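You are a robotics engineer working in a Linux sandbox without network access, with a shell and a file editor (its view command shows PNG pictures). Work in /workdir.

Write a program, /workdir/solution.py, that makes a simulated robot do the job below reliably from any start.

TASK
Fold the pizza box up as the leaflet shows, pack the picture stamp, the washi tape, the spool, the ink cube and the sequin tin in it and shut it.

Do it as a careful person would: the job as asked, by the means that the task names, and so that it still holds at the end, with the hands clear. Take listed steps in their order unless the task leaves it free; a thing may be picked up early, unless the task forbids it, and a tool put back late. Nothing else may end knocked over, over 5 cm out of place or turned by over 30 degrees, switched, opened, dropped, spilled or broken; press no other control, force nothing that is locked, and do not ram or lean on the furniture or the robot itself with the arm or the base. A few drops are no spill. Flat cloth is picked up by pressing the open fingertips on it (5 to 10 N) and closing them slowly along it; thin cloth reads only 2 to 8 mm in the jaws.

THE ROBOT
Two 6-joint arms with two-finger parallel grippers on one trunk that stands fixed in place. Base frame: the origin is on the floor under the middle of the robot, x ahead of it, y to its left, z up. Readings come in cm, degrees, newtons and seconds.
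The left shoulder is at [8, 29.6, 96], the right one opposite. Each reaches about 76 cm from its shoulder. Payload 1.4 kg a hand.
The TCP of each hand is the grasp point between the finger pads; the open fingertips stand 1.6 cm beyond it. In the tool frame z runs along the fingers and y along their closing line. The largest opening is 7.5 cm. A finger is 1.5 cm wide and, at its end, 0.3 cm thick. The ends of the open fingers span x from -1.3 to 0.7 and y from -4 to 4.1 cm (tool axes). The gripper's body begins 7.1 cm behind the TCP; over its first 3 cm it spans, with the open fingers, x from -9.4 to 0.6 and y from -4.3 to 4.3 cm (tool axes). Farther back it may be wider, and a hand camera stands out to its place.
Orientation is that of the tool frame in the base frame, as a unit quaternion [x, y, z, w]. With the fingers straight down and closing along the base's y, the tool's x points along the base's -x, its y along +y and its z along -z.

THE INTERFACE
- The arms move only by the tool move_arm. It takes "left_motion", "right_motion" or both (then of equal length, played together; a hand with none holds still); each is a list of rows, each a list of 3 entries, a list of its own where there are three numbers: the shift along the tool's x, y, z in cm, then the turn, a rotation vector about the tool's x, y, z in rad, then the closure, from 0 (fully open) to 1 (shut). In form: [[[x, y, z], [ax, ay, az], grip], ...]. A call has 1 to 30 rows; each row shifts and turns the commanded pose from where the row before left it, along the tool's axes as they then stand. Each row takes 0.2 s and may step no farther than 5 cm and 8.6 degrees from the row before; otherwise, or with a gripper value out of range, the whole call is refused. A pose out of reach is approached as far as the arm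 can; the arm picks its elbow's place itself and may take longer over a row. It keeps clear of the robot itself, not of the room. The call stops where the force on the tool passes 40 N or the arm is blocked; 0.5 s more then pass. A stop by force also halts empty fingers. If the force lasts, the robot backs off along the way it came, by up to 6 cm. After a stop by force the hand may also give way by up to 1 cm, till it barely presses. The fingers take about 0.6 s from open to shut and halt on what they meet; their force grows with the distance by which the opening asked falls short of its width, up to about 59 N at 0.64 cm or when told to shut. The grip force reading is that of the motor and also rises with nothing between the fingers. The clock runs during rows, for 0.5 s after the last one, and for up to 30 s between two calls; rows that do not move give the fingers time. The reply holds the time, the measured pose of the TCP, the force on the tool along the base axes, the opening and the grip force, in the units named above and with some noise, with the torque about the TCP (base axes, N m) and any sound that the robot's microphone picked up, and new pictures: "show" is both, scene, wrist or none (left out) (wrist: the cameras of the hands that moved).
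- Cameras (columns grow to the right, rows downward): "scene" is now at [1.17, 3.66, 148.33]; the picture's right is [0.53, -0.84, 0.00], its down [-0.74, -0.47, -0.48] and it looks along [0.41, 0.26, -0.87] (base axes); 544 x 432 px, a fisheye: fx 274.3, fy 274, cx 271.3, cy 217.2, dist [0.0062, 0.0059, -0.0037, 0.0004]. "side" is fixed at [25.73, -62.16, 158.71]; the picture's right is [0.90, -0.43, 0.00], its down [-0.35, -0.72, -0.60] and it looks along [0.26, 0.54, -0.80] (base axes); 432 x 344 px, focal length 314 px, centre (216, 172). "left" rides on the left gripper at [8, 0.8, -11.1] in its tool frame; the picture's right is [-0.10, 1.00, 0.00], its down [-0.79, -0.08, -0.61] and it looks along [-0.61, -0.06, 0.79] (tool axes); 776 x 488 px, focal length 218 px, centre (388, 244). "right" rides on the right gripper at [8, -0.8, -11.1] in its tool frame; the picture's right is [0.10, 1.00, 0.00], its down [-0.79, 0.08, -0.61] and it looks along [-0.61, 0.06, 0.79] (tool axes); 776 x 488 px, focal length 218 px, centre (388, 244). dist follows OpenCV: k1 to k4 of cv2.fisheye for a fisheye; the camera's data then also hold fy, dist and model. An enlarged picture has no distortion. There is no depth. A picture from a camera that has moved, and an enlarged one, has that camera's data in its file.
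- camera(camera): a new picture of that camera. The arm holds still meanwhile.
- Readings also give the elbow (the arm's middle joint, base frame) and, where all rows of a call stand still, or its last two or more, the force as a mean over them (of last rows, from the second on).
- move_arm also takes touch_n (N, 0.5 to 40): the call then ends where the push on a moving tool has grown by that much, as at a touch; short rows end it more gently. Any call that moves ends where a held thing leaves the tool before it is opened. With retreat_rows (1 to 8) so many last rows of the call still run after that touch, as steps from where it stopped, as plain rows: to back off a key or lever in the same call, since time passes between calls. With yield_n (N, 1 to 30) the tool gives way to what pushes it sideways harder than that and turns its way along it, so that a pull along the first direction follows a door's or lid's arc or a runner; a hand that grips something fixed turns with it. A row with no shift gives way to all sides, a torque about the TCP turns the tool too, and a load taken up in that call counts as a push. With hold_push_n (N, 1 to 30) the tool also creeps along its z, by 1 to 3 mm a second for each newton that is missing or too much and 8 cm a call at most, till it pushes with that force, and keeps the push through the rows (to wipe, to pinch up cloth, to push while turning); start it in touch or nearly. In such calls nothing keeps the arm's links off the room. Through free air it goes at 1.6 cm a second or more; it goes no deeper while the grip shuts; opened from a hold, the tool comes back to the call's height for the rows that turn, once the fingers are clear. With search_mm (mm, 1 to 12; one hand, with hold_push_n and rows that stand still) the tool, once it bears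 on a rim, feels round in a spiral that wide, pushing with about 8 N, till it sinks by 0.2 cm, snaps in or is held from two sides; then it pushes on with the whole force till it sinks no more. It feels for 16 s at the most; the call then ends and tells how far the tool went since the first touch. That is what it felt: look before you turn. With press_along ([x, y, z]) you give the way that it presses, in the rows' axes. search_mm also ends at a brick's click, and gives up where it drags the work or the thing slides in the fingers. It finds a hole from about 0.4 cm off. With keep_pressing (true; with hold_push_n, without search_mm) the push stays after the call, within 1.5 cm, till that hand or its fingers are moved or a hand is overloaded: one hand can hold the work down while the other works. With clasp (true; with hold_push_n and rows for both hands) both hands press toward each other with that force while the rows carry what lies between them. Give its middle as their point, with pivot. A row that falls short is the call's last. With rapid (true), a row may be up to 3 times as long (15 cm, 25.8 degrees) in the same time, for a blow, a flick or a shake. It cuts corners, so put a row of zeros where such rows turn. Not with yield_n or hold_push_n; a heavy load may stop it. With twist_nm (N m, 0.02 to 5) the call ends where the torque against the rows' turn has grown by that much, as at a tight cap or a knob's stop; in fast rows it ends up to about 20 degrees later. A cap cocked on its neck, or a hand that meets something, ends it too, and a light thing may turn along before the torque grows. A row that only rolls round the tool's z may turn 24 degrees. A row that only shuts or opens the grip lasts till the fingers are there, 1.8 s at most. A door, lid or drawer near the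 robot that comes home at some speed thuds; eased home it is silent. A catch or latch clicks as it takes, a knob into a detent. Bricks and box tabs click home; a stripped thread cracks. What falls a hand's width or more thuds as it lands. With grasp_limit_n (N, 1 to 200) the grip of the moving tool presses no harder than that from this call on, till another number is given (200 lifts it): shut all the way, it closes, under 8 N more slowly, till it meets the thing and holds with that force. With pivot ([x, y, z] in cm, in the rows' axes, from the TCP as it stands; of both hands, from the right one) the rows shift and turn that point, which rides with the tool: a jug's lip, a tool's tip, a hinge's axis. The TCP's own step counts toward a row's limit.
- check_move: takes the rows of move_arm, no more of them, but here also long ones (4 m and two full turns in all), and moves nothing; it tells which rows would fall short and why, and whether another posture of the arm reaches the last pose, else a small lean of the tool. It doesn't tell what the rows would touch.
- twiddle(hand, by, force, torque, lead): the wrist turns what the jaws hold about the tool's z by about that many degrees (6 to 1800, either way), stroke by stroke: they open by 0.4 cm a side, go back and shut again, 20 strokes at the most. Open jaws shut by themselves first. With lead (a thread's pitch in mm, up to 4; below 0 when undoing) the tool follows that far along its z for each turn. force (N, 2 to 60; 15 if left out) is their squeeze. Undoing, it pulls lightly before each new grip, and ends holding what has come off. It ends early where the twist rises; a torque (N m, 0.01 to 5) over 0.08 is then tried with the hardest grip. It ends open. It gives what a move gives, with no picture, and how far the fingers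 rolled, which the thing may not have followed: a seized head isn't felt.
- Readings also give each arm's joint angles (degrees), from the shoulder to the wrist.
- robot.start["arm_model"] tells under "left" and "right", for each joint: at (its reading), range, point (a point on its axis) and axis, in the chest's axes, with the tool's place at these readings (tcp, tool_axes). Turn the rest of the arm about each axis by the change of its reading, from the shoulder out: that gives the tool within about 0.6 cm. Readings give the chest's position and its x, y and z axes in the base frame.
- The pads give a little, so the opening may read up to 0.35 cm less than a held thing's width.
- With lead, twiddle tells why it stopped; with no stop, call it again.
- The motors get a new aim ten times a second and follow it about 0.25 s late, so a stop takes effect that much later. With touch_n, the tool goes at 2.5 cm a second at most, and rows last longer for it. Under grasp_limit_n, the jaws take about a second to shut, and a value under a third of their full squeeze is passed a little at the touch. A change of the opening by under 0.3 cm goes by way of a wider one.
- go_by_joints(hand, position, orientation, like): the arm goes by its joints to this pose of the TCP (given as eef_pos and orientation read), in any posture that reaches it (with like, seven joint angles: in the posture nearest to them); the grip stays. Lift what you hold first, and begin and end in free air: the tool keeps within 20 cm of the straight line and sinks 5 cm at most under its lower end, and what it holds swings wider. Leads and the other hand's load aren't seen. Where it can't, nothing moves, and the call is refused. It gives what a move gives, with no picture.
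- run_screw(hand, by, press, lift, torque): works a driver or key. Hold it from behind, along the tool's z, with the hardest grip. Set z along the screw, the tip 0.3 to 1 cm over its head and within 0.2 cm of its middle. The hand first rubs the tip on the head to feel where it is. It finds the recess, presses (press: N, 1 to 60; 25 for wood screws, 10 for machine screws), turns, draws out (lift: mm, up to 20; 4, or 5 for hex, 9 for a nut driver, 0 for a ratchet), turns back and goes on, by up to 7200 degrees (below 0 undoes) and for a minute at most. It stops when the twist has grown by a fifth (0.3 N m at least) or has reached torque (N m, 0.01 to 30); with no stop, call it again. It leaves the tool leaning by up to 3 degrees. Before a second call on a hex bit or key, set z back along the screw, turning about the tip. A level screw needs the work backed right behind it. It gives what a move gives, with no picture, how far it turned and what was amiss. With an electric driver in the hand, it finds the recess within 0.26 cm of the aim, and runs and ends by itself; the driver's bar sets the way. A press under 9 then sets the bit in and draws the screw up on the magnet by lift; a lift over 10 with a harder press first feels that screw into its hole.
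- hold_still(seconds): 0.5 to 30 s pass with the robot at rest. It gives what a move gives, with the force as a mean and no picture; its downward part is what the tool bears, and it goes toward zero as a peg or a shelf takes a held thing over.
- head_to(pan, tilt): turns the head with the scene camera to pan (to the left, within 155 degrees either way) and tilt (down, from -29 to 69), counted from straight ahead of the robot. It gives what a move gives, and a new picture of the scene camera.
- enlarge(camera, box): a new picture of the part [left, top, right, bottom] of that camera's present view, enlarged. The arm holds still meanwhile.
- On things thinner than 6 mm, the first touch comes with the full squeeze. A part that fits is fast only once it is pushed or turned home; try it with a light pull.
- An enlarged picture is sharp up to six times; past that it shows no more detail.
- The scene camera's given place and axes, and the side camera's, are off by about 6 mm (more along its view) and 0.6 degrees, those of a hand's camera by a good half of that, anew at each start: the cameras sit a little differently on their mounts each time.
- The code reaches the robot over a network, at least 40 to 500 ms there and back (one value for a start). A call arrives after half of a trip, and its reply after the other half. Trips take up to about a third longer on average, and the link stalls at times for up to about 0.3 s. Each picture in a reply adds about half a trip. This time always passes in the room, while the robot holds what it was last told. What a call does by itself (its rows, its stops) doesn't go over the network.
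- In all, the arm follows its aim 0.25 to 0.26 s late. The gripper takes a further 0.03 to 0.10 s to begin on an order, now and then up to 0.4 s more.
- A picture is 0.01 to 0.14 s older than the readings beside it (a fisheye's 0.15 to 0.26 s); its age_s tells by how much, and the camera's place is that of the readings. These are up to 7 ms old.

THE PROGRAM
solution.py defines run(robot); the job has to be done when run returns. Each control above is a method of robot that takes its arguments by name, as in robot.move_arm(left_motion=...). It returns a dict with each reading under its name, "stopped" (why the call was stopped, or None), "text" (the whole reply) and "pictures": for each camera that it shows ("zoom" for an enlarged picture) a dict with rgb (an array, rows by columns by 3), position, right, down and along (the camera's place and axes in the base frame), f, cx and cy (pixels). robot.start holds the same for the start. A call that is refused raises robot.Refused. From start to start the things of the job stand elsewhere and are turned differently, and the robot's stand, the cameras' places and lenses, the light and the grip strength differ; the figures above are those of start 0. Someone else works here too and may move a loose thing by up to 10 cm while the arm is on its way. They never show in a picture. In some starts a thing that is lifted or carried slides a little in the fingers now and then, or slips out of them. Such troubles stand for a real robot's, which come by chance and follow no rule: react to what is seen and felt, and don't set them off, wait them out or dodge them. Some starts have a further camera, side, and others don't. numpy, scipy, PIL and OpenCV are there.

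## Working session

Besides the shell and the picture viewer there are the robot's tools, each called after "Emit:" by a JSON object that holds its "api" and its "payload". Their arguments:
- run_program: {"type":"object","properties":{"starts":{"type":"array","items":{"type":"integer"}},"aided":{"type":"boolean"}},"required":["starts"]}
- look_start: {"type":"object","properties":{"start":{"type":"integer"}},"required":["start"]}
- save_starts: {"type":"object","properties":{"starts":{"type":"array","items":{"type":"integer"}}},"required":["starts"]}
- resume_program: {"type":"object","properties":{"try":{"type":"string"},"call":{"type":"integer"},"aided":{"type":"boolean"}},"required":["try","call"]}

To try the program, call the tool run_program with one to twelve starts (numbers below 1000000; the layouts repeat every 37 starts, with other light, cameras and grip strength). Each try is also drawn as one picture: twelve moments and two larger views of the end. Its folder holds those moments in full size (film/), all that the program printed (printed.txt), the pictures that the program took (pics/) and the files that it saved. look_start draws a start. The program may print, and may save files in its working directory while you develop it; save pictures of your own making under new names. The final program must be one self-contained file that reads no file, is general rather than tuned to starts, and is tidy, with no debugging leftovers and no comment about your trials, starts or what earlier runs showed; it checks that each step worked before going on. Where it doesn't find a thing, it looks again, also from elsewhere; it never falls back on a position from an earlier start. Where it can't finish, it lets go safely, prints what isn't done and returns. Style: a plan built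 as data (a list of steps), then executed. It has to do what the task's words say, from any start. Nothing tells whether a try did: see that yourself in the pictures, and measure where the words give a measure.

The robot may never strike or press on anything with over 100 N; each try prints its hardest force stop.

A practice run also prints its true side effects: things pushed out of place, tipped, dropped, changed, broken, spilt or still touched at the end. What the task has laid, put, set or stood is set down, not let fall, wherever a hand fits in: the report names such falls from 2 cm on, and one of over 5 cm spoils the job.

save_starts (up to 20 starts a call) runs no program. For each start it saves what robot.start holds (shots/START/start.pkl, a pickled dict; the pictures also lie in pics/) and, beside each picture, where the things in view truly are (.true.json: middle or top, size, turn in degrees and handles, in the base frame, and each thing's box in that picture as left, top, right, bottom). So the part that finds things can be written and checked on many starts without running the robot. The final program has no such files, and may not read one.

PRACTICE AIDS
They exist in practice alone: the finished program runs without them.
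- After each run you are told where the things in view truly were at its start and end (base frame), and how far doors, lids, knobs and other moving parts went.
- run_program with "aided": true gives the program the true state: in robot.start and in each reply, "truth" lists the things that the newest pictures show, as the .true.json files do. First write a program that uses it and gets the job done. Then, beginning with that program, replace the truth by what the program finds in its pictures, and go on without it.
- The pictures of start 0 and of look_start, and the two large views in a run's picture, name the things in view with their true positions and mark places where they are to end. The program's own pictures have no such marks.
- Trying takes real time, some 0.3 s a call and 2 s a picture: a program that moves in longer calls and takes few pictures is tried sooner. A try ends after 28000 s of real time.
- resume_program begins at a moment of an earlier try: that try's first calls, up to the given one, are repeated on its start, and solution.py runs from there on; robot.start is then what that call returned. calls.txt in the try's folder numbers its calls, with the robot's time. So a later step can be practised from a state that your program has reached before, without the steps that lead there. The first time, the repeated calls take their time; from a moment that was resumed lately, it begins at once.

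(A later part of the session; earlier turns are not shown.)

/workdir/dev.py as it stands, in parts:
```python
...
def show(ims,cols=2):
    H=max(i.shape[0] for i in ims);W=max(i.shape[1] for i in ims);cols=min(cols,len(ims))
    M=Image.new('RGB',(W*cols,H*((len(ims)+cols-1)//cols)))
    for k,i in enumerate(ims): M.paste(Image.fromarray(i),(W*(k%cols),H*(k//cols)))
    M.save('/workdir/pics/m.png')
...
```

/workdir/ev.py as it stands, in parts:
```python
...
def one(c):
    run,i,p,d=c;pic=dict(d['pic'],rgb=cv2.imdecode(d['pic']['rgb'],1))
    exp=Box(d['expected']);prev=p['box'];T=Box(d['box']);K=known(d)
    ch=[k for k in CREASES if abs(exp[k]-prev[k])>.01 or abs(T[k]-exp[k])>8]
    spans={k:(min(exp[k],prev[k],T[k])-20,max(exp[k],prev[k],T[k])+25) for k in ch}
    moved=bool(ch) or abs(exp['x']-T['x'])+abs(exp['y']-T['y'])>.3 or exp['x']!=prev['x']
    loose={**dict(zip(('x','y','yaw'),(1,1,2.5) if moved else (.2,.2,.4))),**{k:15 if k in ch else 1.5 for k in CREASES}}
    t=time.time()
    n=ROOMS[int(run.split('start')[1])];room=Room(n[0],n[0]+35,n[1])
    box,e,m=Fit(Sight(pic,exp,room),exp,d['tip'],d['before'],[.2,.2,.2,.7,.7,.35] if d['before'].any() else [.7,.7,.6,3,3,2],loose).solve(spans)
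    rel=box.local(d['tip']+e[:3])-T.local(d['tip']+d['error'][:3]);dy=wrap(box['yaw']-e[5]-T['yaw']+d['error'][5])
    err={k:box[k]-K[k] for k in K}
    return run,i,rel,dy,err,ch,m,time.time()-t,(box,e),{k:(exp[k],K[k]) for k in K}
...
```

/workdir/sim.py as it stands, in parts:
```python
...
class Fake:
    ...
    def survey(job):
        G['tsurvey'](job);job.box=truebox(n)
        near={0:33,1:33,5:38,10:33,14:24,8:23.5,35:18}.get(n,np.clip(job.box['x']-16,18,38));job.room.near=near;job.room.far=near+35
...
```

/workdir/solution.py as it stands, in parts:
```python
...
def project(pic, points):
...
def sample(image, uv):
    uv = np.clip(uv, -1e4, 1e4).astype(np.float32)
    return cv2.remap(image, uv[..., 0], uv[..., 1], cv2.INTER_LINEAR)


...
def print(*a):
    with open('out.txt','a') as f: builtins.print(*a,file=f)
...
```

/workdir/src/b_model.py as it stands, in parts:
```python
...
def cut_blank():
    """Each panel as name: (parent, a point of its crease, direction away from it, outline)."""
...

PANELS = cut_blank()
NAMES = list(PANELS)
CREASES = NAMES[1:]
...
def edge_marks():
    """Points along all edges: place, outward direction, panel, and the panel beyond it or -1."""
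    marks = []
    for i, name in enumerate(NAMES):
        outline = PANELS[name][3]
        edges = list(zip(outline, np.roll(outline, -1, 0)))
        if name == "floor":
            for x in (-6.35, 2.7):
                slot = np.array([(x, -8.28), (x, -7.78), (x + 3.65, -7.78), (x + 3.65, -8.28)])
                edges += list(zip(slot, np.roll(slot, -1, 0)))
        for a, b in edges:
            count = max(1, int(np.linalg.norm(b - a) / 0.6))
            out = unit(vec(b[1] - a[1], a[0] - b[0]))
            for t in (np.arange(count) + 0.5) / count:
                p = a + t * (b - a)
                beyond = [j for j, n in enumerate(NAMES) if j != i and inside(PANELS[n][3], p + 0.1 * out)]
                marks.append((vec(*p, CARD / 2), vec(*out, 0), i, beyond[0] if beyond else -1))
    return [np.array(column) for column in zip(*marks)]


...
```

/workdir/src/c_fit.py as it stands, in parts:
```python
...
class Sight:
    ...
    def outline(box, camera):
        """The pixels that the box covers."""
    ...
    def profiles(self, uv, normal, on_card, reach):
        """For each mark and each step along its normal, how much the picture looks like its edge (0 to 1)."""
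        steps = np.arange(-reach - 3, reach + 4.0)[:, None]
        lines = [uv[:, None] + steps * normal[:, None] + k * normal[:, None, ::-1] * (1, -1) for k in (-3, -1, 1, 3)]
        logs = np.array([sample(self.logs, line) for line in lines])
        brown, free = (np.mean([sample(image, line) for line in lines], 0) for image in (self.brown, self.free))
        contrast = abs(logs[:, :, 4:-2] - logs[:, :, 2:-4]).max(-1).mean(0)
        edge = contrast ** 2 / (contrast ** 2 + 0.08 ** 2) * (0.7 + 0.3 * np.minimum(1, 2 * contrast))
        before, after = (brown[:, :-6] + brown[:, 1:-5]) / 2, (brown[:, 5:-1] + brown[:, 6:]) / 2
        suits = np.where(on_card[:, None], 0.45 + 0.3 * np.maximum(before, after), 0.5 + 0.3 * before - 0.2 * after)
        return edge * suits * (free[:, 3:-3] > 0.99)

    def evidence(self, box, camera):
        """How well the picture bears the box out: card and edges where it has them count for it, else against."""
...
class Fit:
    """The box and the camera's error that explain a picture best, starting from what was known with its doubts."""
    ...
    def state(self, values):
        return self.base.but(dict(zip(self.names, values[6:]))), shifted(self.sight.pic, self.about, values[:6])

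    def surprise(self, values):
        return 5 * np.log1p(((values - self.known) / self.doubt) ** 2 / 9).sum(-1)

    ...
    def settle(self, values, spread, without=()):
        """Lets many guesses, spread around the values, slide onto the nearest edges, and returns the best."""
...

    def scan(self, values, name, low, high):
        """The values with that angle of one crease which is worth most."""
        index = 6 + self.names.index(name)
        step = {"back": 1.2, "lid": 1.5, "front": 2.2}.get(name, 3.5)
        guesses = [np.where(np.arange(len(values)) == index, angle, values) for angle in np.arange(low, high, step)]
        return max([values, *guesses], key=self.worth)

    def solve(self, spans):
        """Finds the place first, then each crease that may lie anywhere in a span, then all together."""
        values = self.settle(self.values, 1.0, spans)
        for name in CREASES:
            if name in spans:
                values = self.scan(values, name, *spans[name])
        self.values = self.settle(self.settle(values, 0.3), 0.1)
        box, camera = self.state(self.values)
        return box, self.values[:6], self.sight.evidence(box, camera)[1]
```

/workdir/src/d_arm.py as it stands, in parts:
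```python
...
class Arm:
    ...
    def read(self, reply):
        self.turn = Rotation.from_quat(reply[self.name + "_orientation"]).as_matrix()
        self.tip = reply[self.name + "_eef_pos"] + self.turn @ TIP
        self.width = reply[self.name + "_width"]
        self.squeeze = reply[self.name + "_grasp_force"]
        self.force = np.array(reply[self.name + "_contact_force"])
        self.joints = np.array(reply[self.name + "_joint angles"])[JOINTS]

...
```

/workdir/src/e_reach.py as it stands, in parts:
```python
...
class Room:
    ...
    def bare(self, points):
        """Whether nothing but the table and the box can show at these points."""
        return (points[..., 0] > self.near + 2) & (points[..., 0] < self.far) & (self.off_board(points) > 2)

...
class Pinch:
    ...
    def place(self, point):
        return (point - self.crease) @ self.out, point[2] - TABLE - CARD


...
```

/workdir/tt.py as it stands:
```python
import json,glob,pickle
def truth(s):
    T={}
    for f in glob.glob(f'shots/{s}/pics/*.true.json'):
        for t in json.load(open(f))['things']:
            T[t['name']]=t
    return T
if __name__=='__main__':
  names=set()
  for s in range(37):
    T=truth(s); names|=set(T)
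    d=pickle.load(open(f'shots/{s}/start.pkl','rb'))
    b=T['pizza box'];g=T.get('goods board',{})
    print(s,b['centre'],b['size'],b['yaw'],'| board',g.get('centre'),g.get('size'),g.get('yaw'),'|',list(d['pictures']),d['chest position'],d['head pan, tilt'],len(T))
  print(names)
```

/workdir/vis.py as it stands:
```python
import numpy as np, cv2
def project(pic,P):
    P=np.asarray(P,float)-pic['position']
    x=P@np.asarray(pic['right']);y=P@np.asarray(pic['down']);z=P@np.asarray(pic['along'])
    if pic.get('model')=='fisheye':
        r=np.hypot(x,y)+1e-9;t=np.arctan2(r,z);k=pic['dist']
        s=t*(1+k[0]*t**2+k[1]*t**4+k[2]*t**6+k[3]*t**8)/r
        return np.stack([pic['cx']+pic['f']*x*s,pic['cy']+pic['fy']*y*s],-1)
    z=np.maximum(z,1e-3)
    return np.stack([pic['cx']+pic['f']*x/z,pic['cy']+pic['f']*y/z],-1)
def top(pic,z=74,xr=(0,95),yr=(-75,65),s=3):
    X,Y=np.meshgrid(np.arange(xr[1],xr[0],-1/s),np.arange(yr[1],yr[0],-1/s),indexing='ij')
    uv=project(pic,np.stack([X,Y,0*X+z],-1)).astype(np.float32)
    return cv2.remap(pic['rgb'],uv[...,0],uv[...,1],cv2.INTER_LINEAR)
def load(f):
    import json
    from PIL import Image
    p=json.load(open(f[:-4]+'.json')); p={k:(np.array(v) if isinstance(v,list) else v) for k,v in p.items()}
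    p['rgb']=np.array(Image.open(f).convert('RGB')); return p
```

```bash
cd /workdir && python3 - <<'E'
s=open('/workdir/src/c_fit.py').read()
s=s.replace("edge = contrast ** 2 / (contrast ** 2 + 0.08 ** 2) * (0.7 + 0.3 * np.minimum(1, 2 * contrast))","edge = contrast ** 3 / (contrast ** 3 + 0.11 ** 3) * (0.75 + 0.25 * np.minimum(1, 2 * contrast))")
i=s.index("    def scan(self")
s=s[:i]+'''    def scan(self, values, name, low, high):
        """The values with that angle of one crease which is worth most. The inner wall bends along with the top."""
        way = np.r_[np.zeros(6), [key == name or (name, key) == ("top", "inner") for key in self.names]]
        angles = np.arange(low, high, {"back": 1.2, "lid": 1.5, "front": 2.5, "top": 2.0}.get(name, 3.5))
        return max([values, *(np.where(way, angle, values) for angle in angles)], key=self.worth)

    def roam(self, shift, swivel):
        """Seeks a box that may have moved far, and goes on from the likeliest place."""
        def covered(guess):
            return self.sight.gain[self.sight.outline(*self.state(guess)) > 0].sum()

        spread = np.r_[np.zeros(6), [{"x": shift, "y": shift, "yaw": swivel}.get(key, 0) for key in self.names]]
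        guesses = [self.values] * 6
        for narrow in (1.0, 0.5, 0.25):
            more = np.repeat(guesses, 25, 0)
            guesses = sorted([*guesses, *(more + narrow * spread * self.chance.normal(size=more.shape))], key=covered)[-6:]
        settled = []
        for self.known in guesses:
            settled.append(self.settle(self.settle(self.known, 1.0), 1.0))
        self.values = max(settled, key=lambda guess: self.sight.evidence(*self.state(guess))[0])
        self.known = np.where(spread, self.values, self.known)

    def solve(self, spans):
        """Finds the place first, then each crease that may lie anywhere in a span, then all together."""
        values = self.settle(self.values, 1.0, spans)
        chained = any(PANELS[name][0] in spans for name in spans)
        for name in CREASES * (1 + chained):
            if name in spans:
                values = self.scan(values, name, *spans[name])
        self.values = self.settle(self.settle(values, 0.3), 0.1)
        box, camera = self.state(self.values)
        return box, self.values[:6], self.sight.evidence(box, camera)[1]


'''
s=s.replace("return 5 * np.log1p(((values - self.known) / self.doubt) ** 2 / 9).sum(-1)","""return np.minimum(5 * np.log1p(((values - self.known) / self.doubt) ** 2 / 9), 45 / self.doubt).sum(-1)""")
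open('/workdir/src/c_fit.py','w').write(s)
s=open('/workdir/src/b_model.py').read()
s=s.replace("""                beyond = [j for""","""                if name == "inner" and out[1] < -0.9 and 2.9 < abs(p[0]) < 6.2:
                    p += TAB * out
                beyond = [j for""").replace("PANELS = cut_blank()","PANELS = cut_blank()\nTAB = 0.3")
open('/workdir/src/b_model.py','w').write(s)
s=open('/workdir/ev.py').read()
s=s.replace("    box,e,m=Fit(","    F=Fit(").replace("loose).solve(spans)","loose);box,e,m=F.solve(spans)\n    if m.get('all',0)<.65: F.values=F.known;F.roam(5,15);box,e,m=F.solve(spans)")
open('/workdir/ev.py','w').write(s)
E
export OMP_NUM_THREADS=1 OPENBLAS_NUM_THREADS=1; time python3 ev.py 078_start8 078_start14 069_start8 036_start0 075_start8 054_start8 036_start14| cut -c1-170
```

```text
078_start8:8 [-0.   0.  -0.1] -0 m1.0 left side* 21>18 err -4 m1.0;
078_start8:16 [-0.1 -0.   0. ] -0 m0.9 left front ear 0>-6 err 6 m0.8;
078_start8:18 [ 1.5 -0.2 -0.2] 0 m0.9 left side* 88>56 err 15 m1.0;
078_start8:32 [ 0.1 -0.1 -0.1] -0 m0.9 left front ear* 77>-42 err 127 m0.6;
078_start8:34 [ 0.1 -0.1 -0.1] -0 m0.9 left front ear* 77>-42 err 128 m0.6;
078_start8:36 [ 0.1 -0.1 -0.1] -0 m0.9 left front ear* 77>-43 err 120 m0.4;
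078_start8:38 [ 0.1 -0.1 -0.1] 0 m0.9 left front ear* 77>-43 err 128 m0.6;
078_start14:31 [-0.  -0.   0.1] -0 m1.0 inner* 14>-1 err 5 m1.0;
078_start14:32 [-0.   0.   0.1] -0 m0.9 inner* 14>-1 err 4 m1.0;
078_start14:33 [ 0.  -0.   0.1] -0 m0.9 inner* 14>-0 err 5 m1.0;
078_start14:44 [0.4 0.2 0.3] 0 m0.9 inner* 107>9 err 12 m1.0; top* 70>12 err -14 m1.0;
078_start14:46 [-0.1  0.5 -0.2] -0 m0.9 inner* 107>8 err 101 m0.7; right front ear* 90>77 err 5 m1.0; top* 70>11 err 60 m0.6;
078_start14:47 [-0.2  0.4 -0.1] 0 m0.9 inner* 107>8 err 16 m0.6; top* 70>11 err -29 m0.5;
078_start14:48 [-0.2  0.4 -0.2] 0 m0.9 inner* 107>8 err 19 m0.5; top* 70>11 err -30 m0.5;
078_start14:49 [-0.2  0.4 -0.1] 0 m0.9 inner* 107>8 err 17 m0.6; top* 70>11 err -31 m0.5;
078_start14:50 [-0.2  0.4 -0.1] 0 m0.9 inner* 107>8 err 18 m0.6; top* 70>11 err -30 m0.6;
078_start14:51 [-0.2  0.3 -0.1] 0 m0.9 inner* 107>8 err 17 m0.5; top* 70>11 err -31 m0.6;
069_start8:3 [0.1 0.  0.1] 0 m0.7 left wing* 81>19 err 7 m0.7;
036_start0:18 [-0.2  0.4 -0.1] -1 m0.9 right side 80>80 err 5 m0.7;
036_start0:47 [-0.2  5.9  0.1] 1 m0.4 inner* 90>92 err -8 m0.3; top* 90>2 err 74 m0.0; right front ear* 90>78 err 8 m0.4; left front ear* 90>76 err 12 m0.7;
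036_start0:48 [0.1 0.  0.1] 0 m0.9 inner* 90>93 err -33 m1.0; top* 90>4 err 38 m0.0; front* 90>30 err -5 m1.0;
036_start0:49 [0.1 0.  0.1] 0 m0.9 inner* 90>93 err -33 m1.0; top* 90>4 err 38 m0.0; front* 90>30 err -6 m1.0;
036_start0:50 [0.1 0.  0.1] 0 m0.9 inner* 90>92 err -32 m1.0; top* 90>4 err 36 m1.0; front* 90>29 err -6 m1.0;
075_start8:3 [0.  0.2 0.2] -0 m0.9 right back ear* 92>92 err -4 m0.9;
075_start8:10 [ 0.   0.6 -0. ] -1 m0.9
075_start8:11 [ 0.3 -0.   0.5] -0 m0.9
075_start8:13 [ 0.1 -0.1 -0.1] 1 m0.7 lid* 90>14 err 13 m0.9; flap* 103>135 err -45 m0.9; back* 90>84 err -7 m1.0;
054_start8:27 [-0.2  0.  -0.3] -0 m1.0 inner* 90>19 err 9 m1.0; top* 90>42 err -4 m1.0;
054_start8:28 [-0.3 -0.1 -0.3] -0 m0.9 left front ear* 90>86 err 4 m-1.0;
054_start8:29 [-0.3 -0.1 -0.3] 0 m0.9 inner* 90>63 err -11 m1.0; top* 90>33 err 15 m1.0; left front ear* 90>86 err 4 m-1.0;
036_start14:16 [-0.1  0.1  0.2] -0 m1.0 right side 84>84 err 4 m0.9;
036_start14:17 [-0.1  0.   0.4] -0 m1.0
036_start14:18 [-0.   0.   0.4] -0 m1.0
036_start14:21 [-0.1  0.1  0.1] 0 m0.7 right back ear* 78>-3 err 94 m1.0;
036_start14:22 [ 0.2  0.2 -0.1] -1 m0.8 right back ear* 78>-3 err 81 m-1.0;
036_start14:23 [ 0.1  0.  -0. ] -0 m0.7 right back ear* 78>-3 err 81 m-1.0;
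036_start14:24 [-0.   0.1  0.1] -0 m0.8 right back ear* 78>-3 err 95 m1.0;
226 rel [0.06 0.04 0.08] t 0.9046921519051611
front -0.3/4.4; top -2.3/39.2; inner 2.2/18.5; back -6.8/6.8; lid 7.2/11.6; flap -0.7/18.8; right side -0.3/1.4; right front ear 2.4/3.2; right back ear 0.2/81.7; right w
real	1m49.556s
user	3m21.218s
sys	0m3.081s
```

```bash
cd /workdir; python3 ev.py v 078_start8:36 036_start14:22 078_start14:47 078_start8:18
```

```text
(no output)
```

View /workdir/pics/m.png

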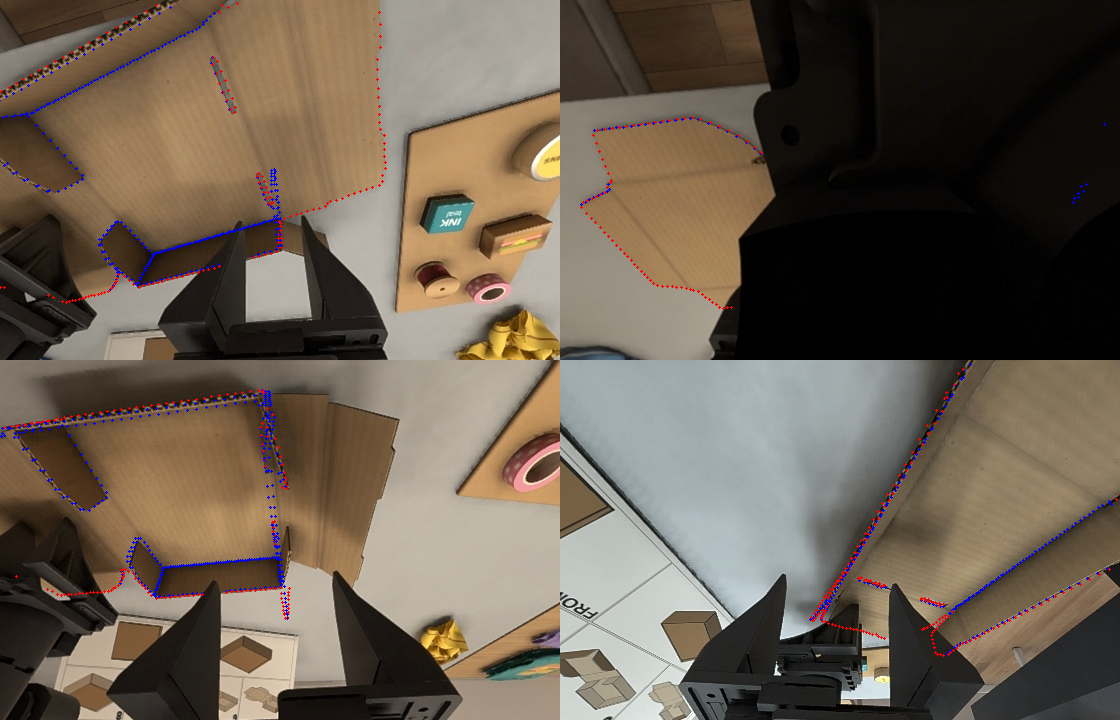

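```bash
cd /workdir && sed -i 's/return (points\[..., 0\] > self.near + 2) & (points\[..., 0\] < self.far) & (self.off_board(points) > 2)/return (points[..., 0] > self.near + 2) \& (self.off_board(points) > 2)/' src/e_reach.py && grep -n "def bare" -A3 src/e_reach.py && python3 - <<'E'
from dev import *
ims=[]
for s in (0,1,5,10,35,14):
    S=pickle.load(open(f'runs/033_start{s}/survey.pkl','rb'))
    if s==0: print(type(S),{k:(v['rgb'].shape,v['f']) if isinstance(v,dict) and 'rgb' in v else type(v) for k,v in S.items()})
    p=S['scene'];im=p['rgb'] if p['rgb'].ndim==3 else cv2.imdecode(p['rgb'],1);p=dict(p,rgb=im)
    xs,ys=np.meshgrid(np.arange(90,10,-.3),np.arange(65,-75,-.3),indexing='ij')
    ims.append(sample(im,project(p,np.dstack([xs,ys,0*xs+74]))))
print(p['position'])
show(ims,3)
E
sed -n '/def main\|def run/,$p' runs/033_start0/solution.py | tail -25 | cut -c1-160
```

```text
61:    def bare(self, points):
62-        """Whether nothing but the table and the box can show at these points."""
63-        return (points[..., 0] > self.near + 2) & (self.off_board(points) > 2)
64-
<class 'dict'> {'scene': ((432, 544, 3), 274.3), 'truth': <class 'list'>, 'left': ((488, 776, 3), 217.5), 'right': ((488, 776, 3), 217.5), 'zoom': ((544, 544, 3), 663.7)}
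[  2.11   0.   148.22]
def run(robot):
    b=Body(robot);pics={}
    for arm,s in ((b.left,1),(b.right,-1)):
        b.travel(arm,(vec(30,40*s,100),hand_turn(-20*s,0),7.5))
    r=robot.head_to(pan=0,tilt=62);pics['scene']=r['pictures']['scene'];pics['truth']=r['truth']
    for arm in b.arms:
        r=robot.camera(camera=arm.name);pics[arm.name]=r['pictures'][arm.name];pics['truth']+=r['truth']
        print(find_mount(arm,robot.enlarge(camera=arm.name,box=[300,165,476,275])['pictures']['zoom']))
    uv=project(pics['scene'],[vec(x,y,75) for x in (22,68) for y in (-8,52)])
    r=robot.enlarge(camera='scene',box=[int(v) for v in (*uv.min(0),*uv.max(0))]);pics['zoom']=r['pictures']['zoom'];pics['truth']+=r['truth']
    pickle.dump(pics,open('survey.pkl','wb'))
    robot.head_to(pan=0,tilt=-25)
```

View /workdir/pics/m.png

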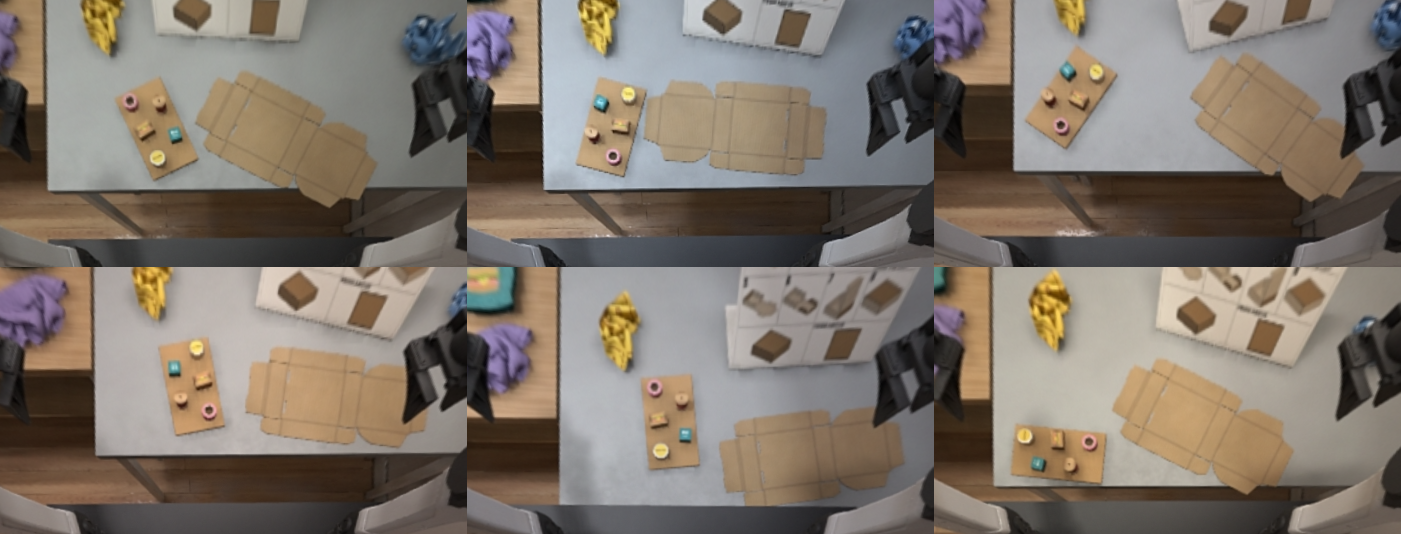

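```bash
cd /workdir && python3 - <<'E'
from dev import *
ims=[]
for s in (0,1,5,10,35,14):
    S=pickle.load(open(f'runs/033_start{s}/survey.pkl','rb'));T={t['name']:t for t in S['truth']}
    p=S['zoom'];c=truth(s)['picture stamp']['centre']
    xs,ys=np.meshgrid(np.arange(c[0]+15,c[0]-15,-.085),np.arange(c[1]+15,c[1]-15,-.085),indexing='ij')
    ims.append(sample(p['rgb'],project(p,np.dstack([xs,ys,0*xs+77]))))
show(ims,3)
for n in ('picture stamp','washi tape','spool','ink cube','sequin tin'): print({k:v for k,v in truth(0)[n].items() if k!='box'})
E
```

```text
{'name': 'picture stamp', 'centre': [49.8, 21.5, 75.9], 'size': [5.0, 3.6, 2.2], 'yaw': -59.0, 'tilt': 0, 'foot_top_z': [74.8, 77.0]}
{'name': 'washi tape', 'centre': [58.1, 25.5, 75.7], 'size': [4.2, 4.2, 1.8], 'yaw': -65.0, 'tilt': 0, 'foot_top_z': [74.8, 76.6]}
{'name': 'spool', 'centre': [57.0, 16.9, 76.3], 'size': [3.8, 3.8, 3.0], 'yaw': -65.0, 'tilt': 0, 'foot_top_z': [74.8, 77.8]}
{'name': 'ink cube', 'centre': [48.4, 12.7, 75.8], 'size': [3.4, 3.4, 2.0], 'yaw': -74.0, 'tilt': 0, 'foot_top_z': [74.8, 76.8]}
{'name': 'sequin tin', 'centre': [41.5, 17.6, 75.9], 'size': [4.4, 4.4, 2.2], 'yaw': -65.0, 'tilt': 0, 'foot_top_z': [74.8, 77.0]}
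```

View /workdir/pics/m.png

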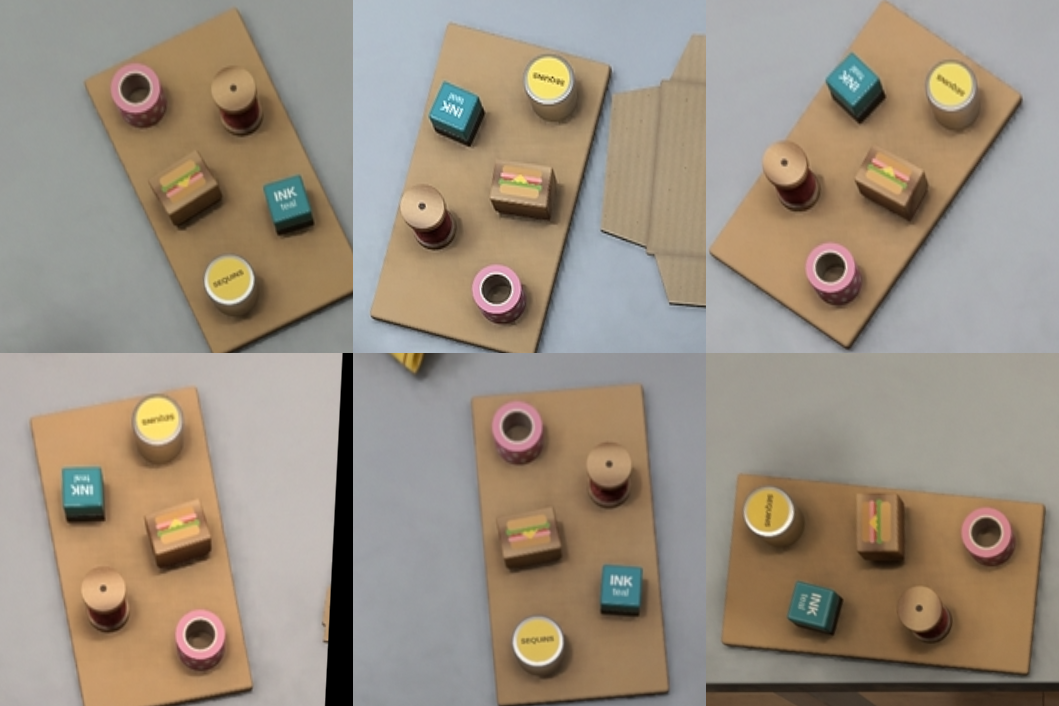

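```bash
cd /workdir && wc -l src/*.py e0.py e.py sim.py ev.py && cat src/a_geom.py src/b_model.py
```

```text
   84 src/a_geom.py
  130 src/b_model.py
  169 src/c_fit.py
  212 src/d_arm.py
  231 src/e_reach.py
  339 src/f_fold.py
  150 src/h_lid.py
  183 src/w_main.py
   29 src/x_dbg.py
   76 e0.py
    1 e.py
   43 sim.py
   39 ev.py
 1686 total
import re
from collections import namedtuple
from itertools import product

import cv2
import numpy as np
from scipy.spatial.transform import Rotation

# Geometry. Lengths are in cm, angles in degrees.

X, Y, Z = np.eye(3)
DOWN = np.diag([-1.0, 1.0, -1.0])
TABLE = 74.0
CARD = 0.28
BOARD = np.array([15.0, 27.0])
BOARD_TOP = TABLE + 0.8


def vec(*numbers):
    return np.array(numbers, float)


def sin(angle):
    return np.sin(np.radians(angle))


def cos(angle):
    return np.cos(np.radians(angle))


def wrap(angle):
    return (angle + 180) % 360 - 180


def heading(v):
    return float(np.degrees(np.arctan2(v[1], v[0])))


def toward(angle):
    return vec(cos(angle), sin(angle), 0)


def unit(v):
    return v / (np.linalg.norm(v, axis=-1, keepdims=True) + 1e-12)


def spin(turn):
    """Rotation matrix of a rotation vector given in degrees."""
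    return cv2.Rodrigues(np.radians(np.asarray(turn, float)))[0]


def unspin(matrix):
    return np.degrees(Rotation.from_matrix(matrix).as_rotvec())


def project(pic, points):
    d = np.asarray(points, float) - pic["position"]
    x, y, z = d @ pic["right"], d @ pic["down"], d @ pic["along"]
    if pic.get("model") == "fisheye":
        r = np.hypot(x, y) + 1e-9
        t = np.arctan2(r, z)
        s = t * (1 + sum(k * t ** (2 * i + 2) for i, k in enumerate(pic["dist"]))) / r
        return np.stack([pic["cx"] + pic["f"] * x * s, pic["cy"] + pic["fy"] * y * s], -1)
    z = np.maximum(z, 1e-3)
    return np.stack([pic["cx"] + pic["f"] * x / z, pic["cy"] + pic["f"] * y / z], -1)


def ray(pic, u, v):
    return unit(pic["along"] + (pic["right"] * (u - pic["cx"]) + pic["down"] * (v - pic["cy"])) / pic["f"])


def sample(image, uv):
    uv = np.clip(uv, -1e4, 1e4).astype(np.float32)
    return cv2.remap(image, uv[..., 0], uv[..., 1], cv2.INTER_LINEAR)


def shifted(pic, about, error):
    """The picture with its camera shifted by error[:3] and turned about a point by error[3:]."""
    turn = spin(error[3:])
    out = dict(pic, position=about + error[:3] + turn @ (pic["position"] - about))
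    out.update({axis: turn @ pic[axis] for axis in ("right", "down", "along")})
    return out


# The box. In its own frame the origin is under the middle of the floor and y points to the lid.


def mirrored(half):
    return half + [(-x, y) for x, y in reversed(half)]


def cut_blank():
    """Each panel as name: (parent, a point of its crease, direction away from it, outline)."""
    panels = {
        "floor": (None, (0, 0), (0, 1), mirrored([(8.15, -8.65), (8.15, 8.67)])),
        "front": ("floor", (0, -8.65), (0, -1), mirrored([(8.22, -13.78), (8.22, -8.65)])),
        "top": ("front", (0, -13.78), (0, -1), mirrored([(7.85, -14.44), (7.85, -13.78)])),
        "inner": ("top", (0, -14.44), (0, -1), mirrored([(7.55, -19.35), (7.85, -14.44)])),
        "back": ("floor", (0, 8.67), (0, 1), mirrored([(8.17, 8.67), (8.17, 13.78)])),
        "lid": ("back", (0, 13.78), (0, 1), mirrored([(7.69, 13.78), (7.69, 30.07)])),
        "flap": ("lid", (0, 30.07), (0, 1), mirrored([(7.15, 30.07), (6.0, 34.25)])),
    }
    right = {
        "side": ("floor", (8.15, 0), (1, 0), [(8.15, -8.31), (13.28, -8.31), (13.28, 8.31), (8.15, 8.31)]),
        "front ear": ("side", (10.8, -8.31), (0, -1),
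                      [(8.55, -14.25), (12.12, -14.25), (13.08, -12.4), (13.08, -8.31), (8.55, -8.31)]),
        "back ear": ("side", (10.8, 8.31), (0, 1),
                     [(8.55, 8.31), (13.08, 8.31), (13.08, 12.25), (12.12, 14.15), (8.55, 14.15)]),
        "wing": ("lid", (7.69, 23.4), (1, 0),
                 [(7.69, 14.45), (8.5, 14.65), (9.5, 15.35), (10.6, 16.6), (11.97, 19.1), (11.97, 27.75),
                  (7.69, 29.3)]),
    }
    for prefix, s in (("right ", 1), ("left ", -1)):
        for name, (parent, at, out, outline) in right.items():
            panels[prefix + name] = (prefix + parent if parent in right else parent, (s * at[0], at[1]),
                                     (s * out[0], out[1]), [(s * x, y) for x, y in outline[::s]])
    return {name: (parent, vec(*at, CARD / 2), vec(*out, 0), np.array(outline))
            for name, (parent, at, out, outline) in panels.items()}


PANELS = cut_blank()
TAB = 0.3
NAMES = list(PANELS)
CREASES = NAMES[1:]
MIDDLES = np.array([(*outline.mean(0), CARD / 2) for *_, outline in PANELS.values()])


def hanging_on(creases):
    """The numbers of the panels that move with any of these creases."""
    found = []
    for name in NAMES:
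        if name in creases or PANELS[name][0] in found:
            found.append(name)
    return [NAMES.index(name) for name in found]


def inside(outline, xy, margin=0.0):
    along = unit(np.roll(outline, -1, 0) - outline)
    outward = np.c_[along[:, 1], -along[:, 0]]
    return (xy @ outward.T - (outline * outward).sum(1) < margin).all(-1)


def edge_marks():
    """Points along all edges: place, outward direction, panel, and the panel beyond it or -1."""
    marks = []
    for i, name in enumerate(NAMES):
        outline = PANELS[name][3]
        edges = list(zip(outline, np.roll(outline, -1, 0)))
        if name == "floor":
            for x in (-6.35, 2.7):
                slot = np.array([(x, -8.28), (x, -7.78), (x + 3.65, -7.78), (x + 3.65, -8.28)])
                edges += list(zip(slot, np.roll(slot, -1, 0)))
        for a, b in edges:
            count = max(1, int(np.linalg.norm(b - a) / 0.6))
            out = unit(vec(b[1] - a[1], a[0] - b[0]))
            for t in (np.arange(count) + 0.5) / count:
                p = a + t * (b - a)
                if name == "inner" and out[1] < -0.9 and 2.9 < abs(p[0]) < 6.2:
                    p += TAB * out
                beyond = [j for j, n in enumerate(NAMES) if j != i and inside(PANELS[n][3], p + 0.1 * out)]
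                marks.append((vec(*p, CARD / 2), vec(*out, 0), i, beyond[0] if beyond else -1))
    return [np.array(column) for column in zip(*marks)]


MARK_AT, MARK_OUT, MARK_PANEL, MARK_BEYOND = edge_marks()


class Box(dict):
    """The box's place (x, y, yaw) and the angle of each crease."""

    def but(self, changes):
        return Box({**self, **changes})

    def frames(self):
        """For each panel, the turn and shift that take its points from the flat blank to the room."""
        frames = {"floor": (spin(Z * self["yaw"]), vec(self["x"], self["y"], TABLE))}
        for name in CREASES:
            parent, at, out, _ = PANELS[name]
            turn, shift = frames[parent]
            fold = spin(vec(out[1], -out[0], 0) * self[name])
            frames[name] = (turn @ fold, shift + turn @ (at - fold @ at))
        return frames

    def point(self, x, y, z=0.0, panel="floor"):
        turn, shift = self.frames()[panel]
        return turn @ vec(x, y, z) + shift

    def way(self, x, y, z=0.0, panel="floor"):
        return self.frames()[panel][0] @ vec(x, y, z)

    def local(self, point):
        turn, shift = self.frames()["floor"]
        return (point - shift) @ turn

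    def carry(self, flat, panels):
        turns, shifts = (np.array(column)[panels] for column in zip(*self.frames().values()))
        return np.einsum("nij,nj->ni", turns, flat) + shifts

    def crossings(self, eye, points, margin=0.0):
        """How far beyond each point the ray from the eye meets each panel; nan where it misses."""
        rays = points - eye
        found = []
        for name, (turn, shift) in self.frames().items():
            e, d = (eye - shift) @ turn, rays @ turn
            t = (CARD / 2 - e[2]) / (d[:, 2] + 1e-12)
            hit = inside(PANELS[name][3], e[:2] + t[:, None] * d[:, :2], margin) & (t > 0)
            found.append(np.where(hit, (t - 1) * np.linalg.norm(rays, axis=1), np.nan))
        return np.array(found).T


def flat_box(x, y, yaw):
    return Box(x=x, y=y, yaw=yaw, **{name: 0.0 for name in CREASES})
```

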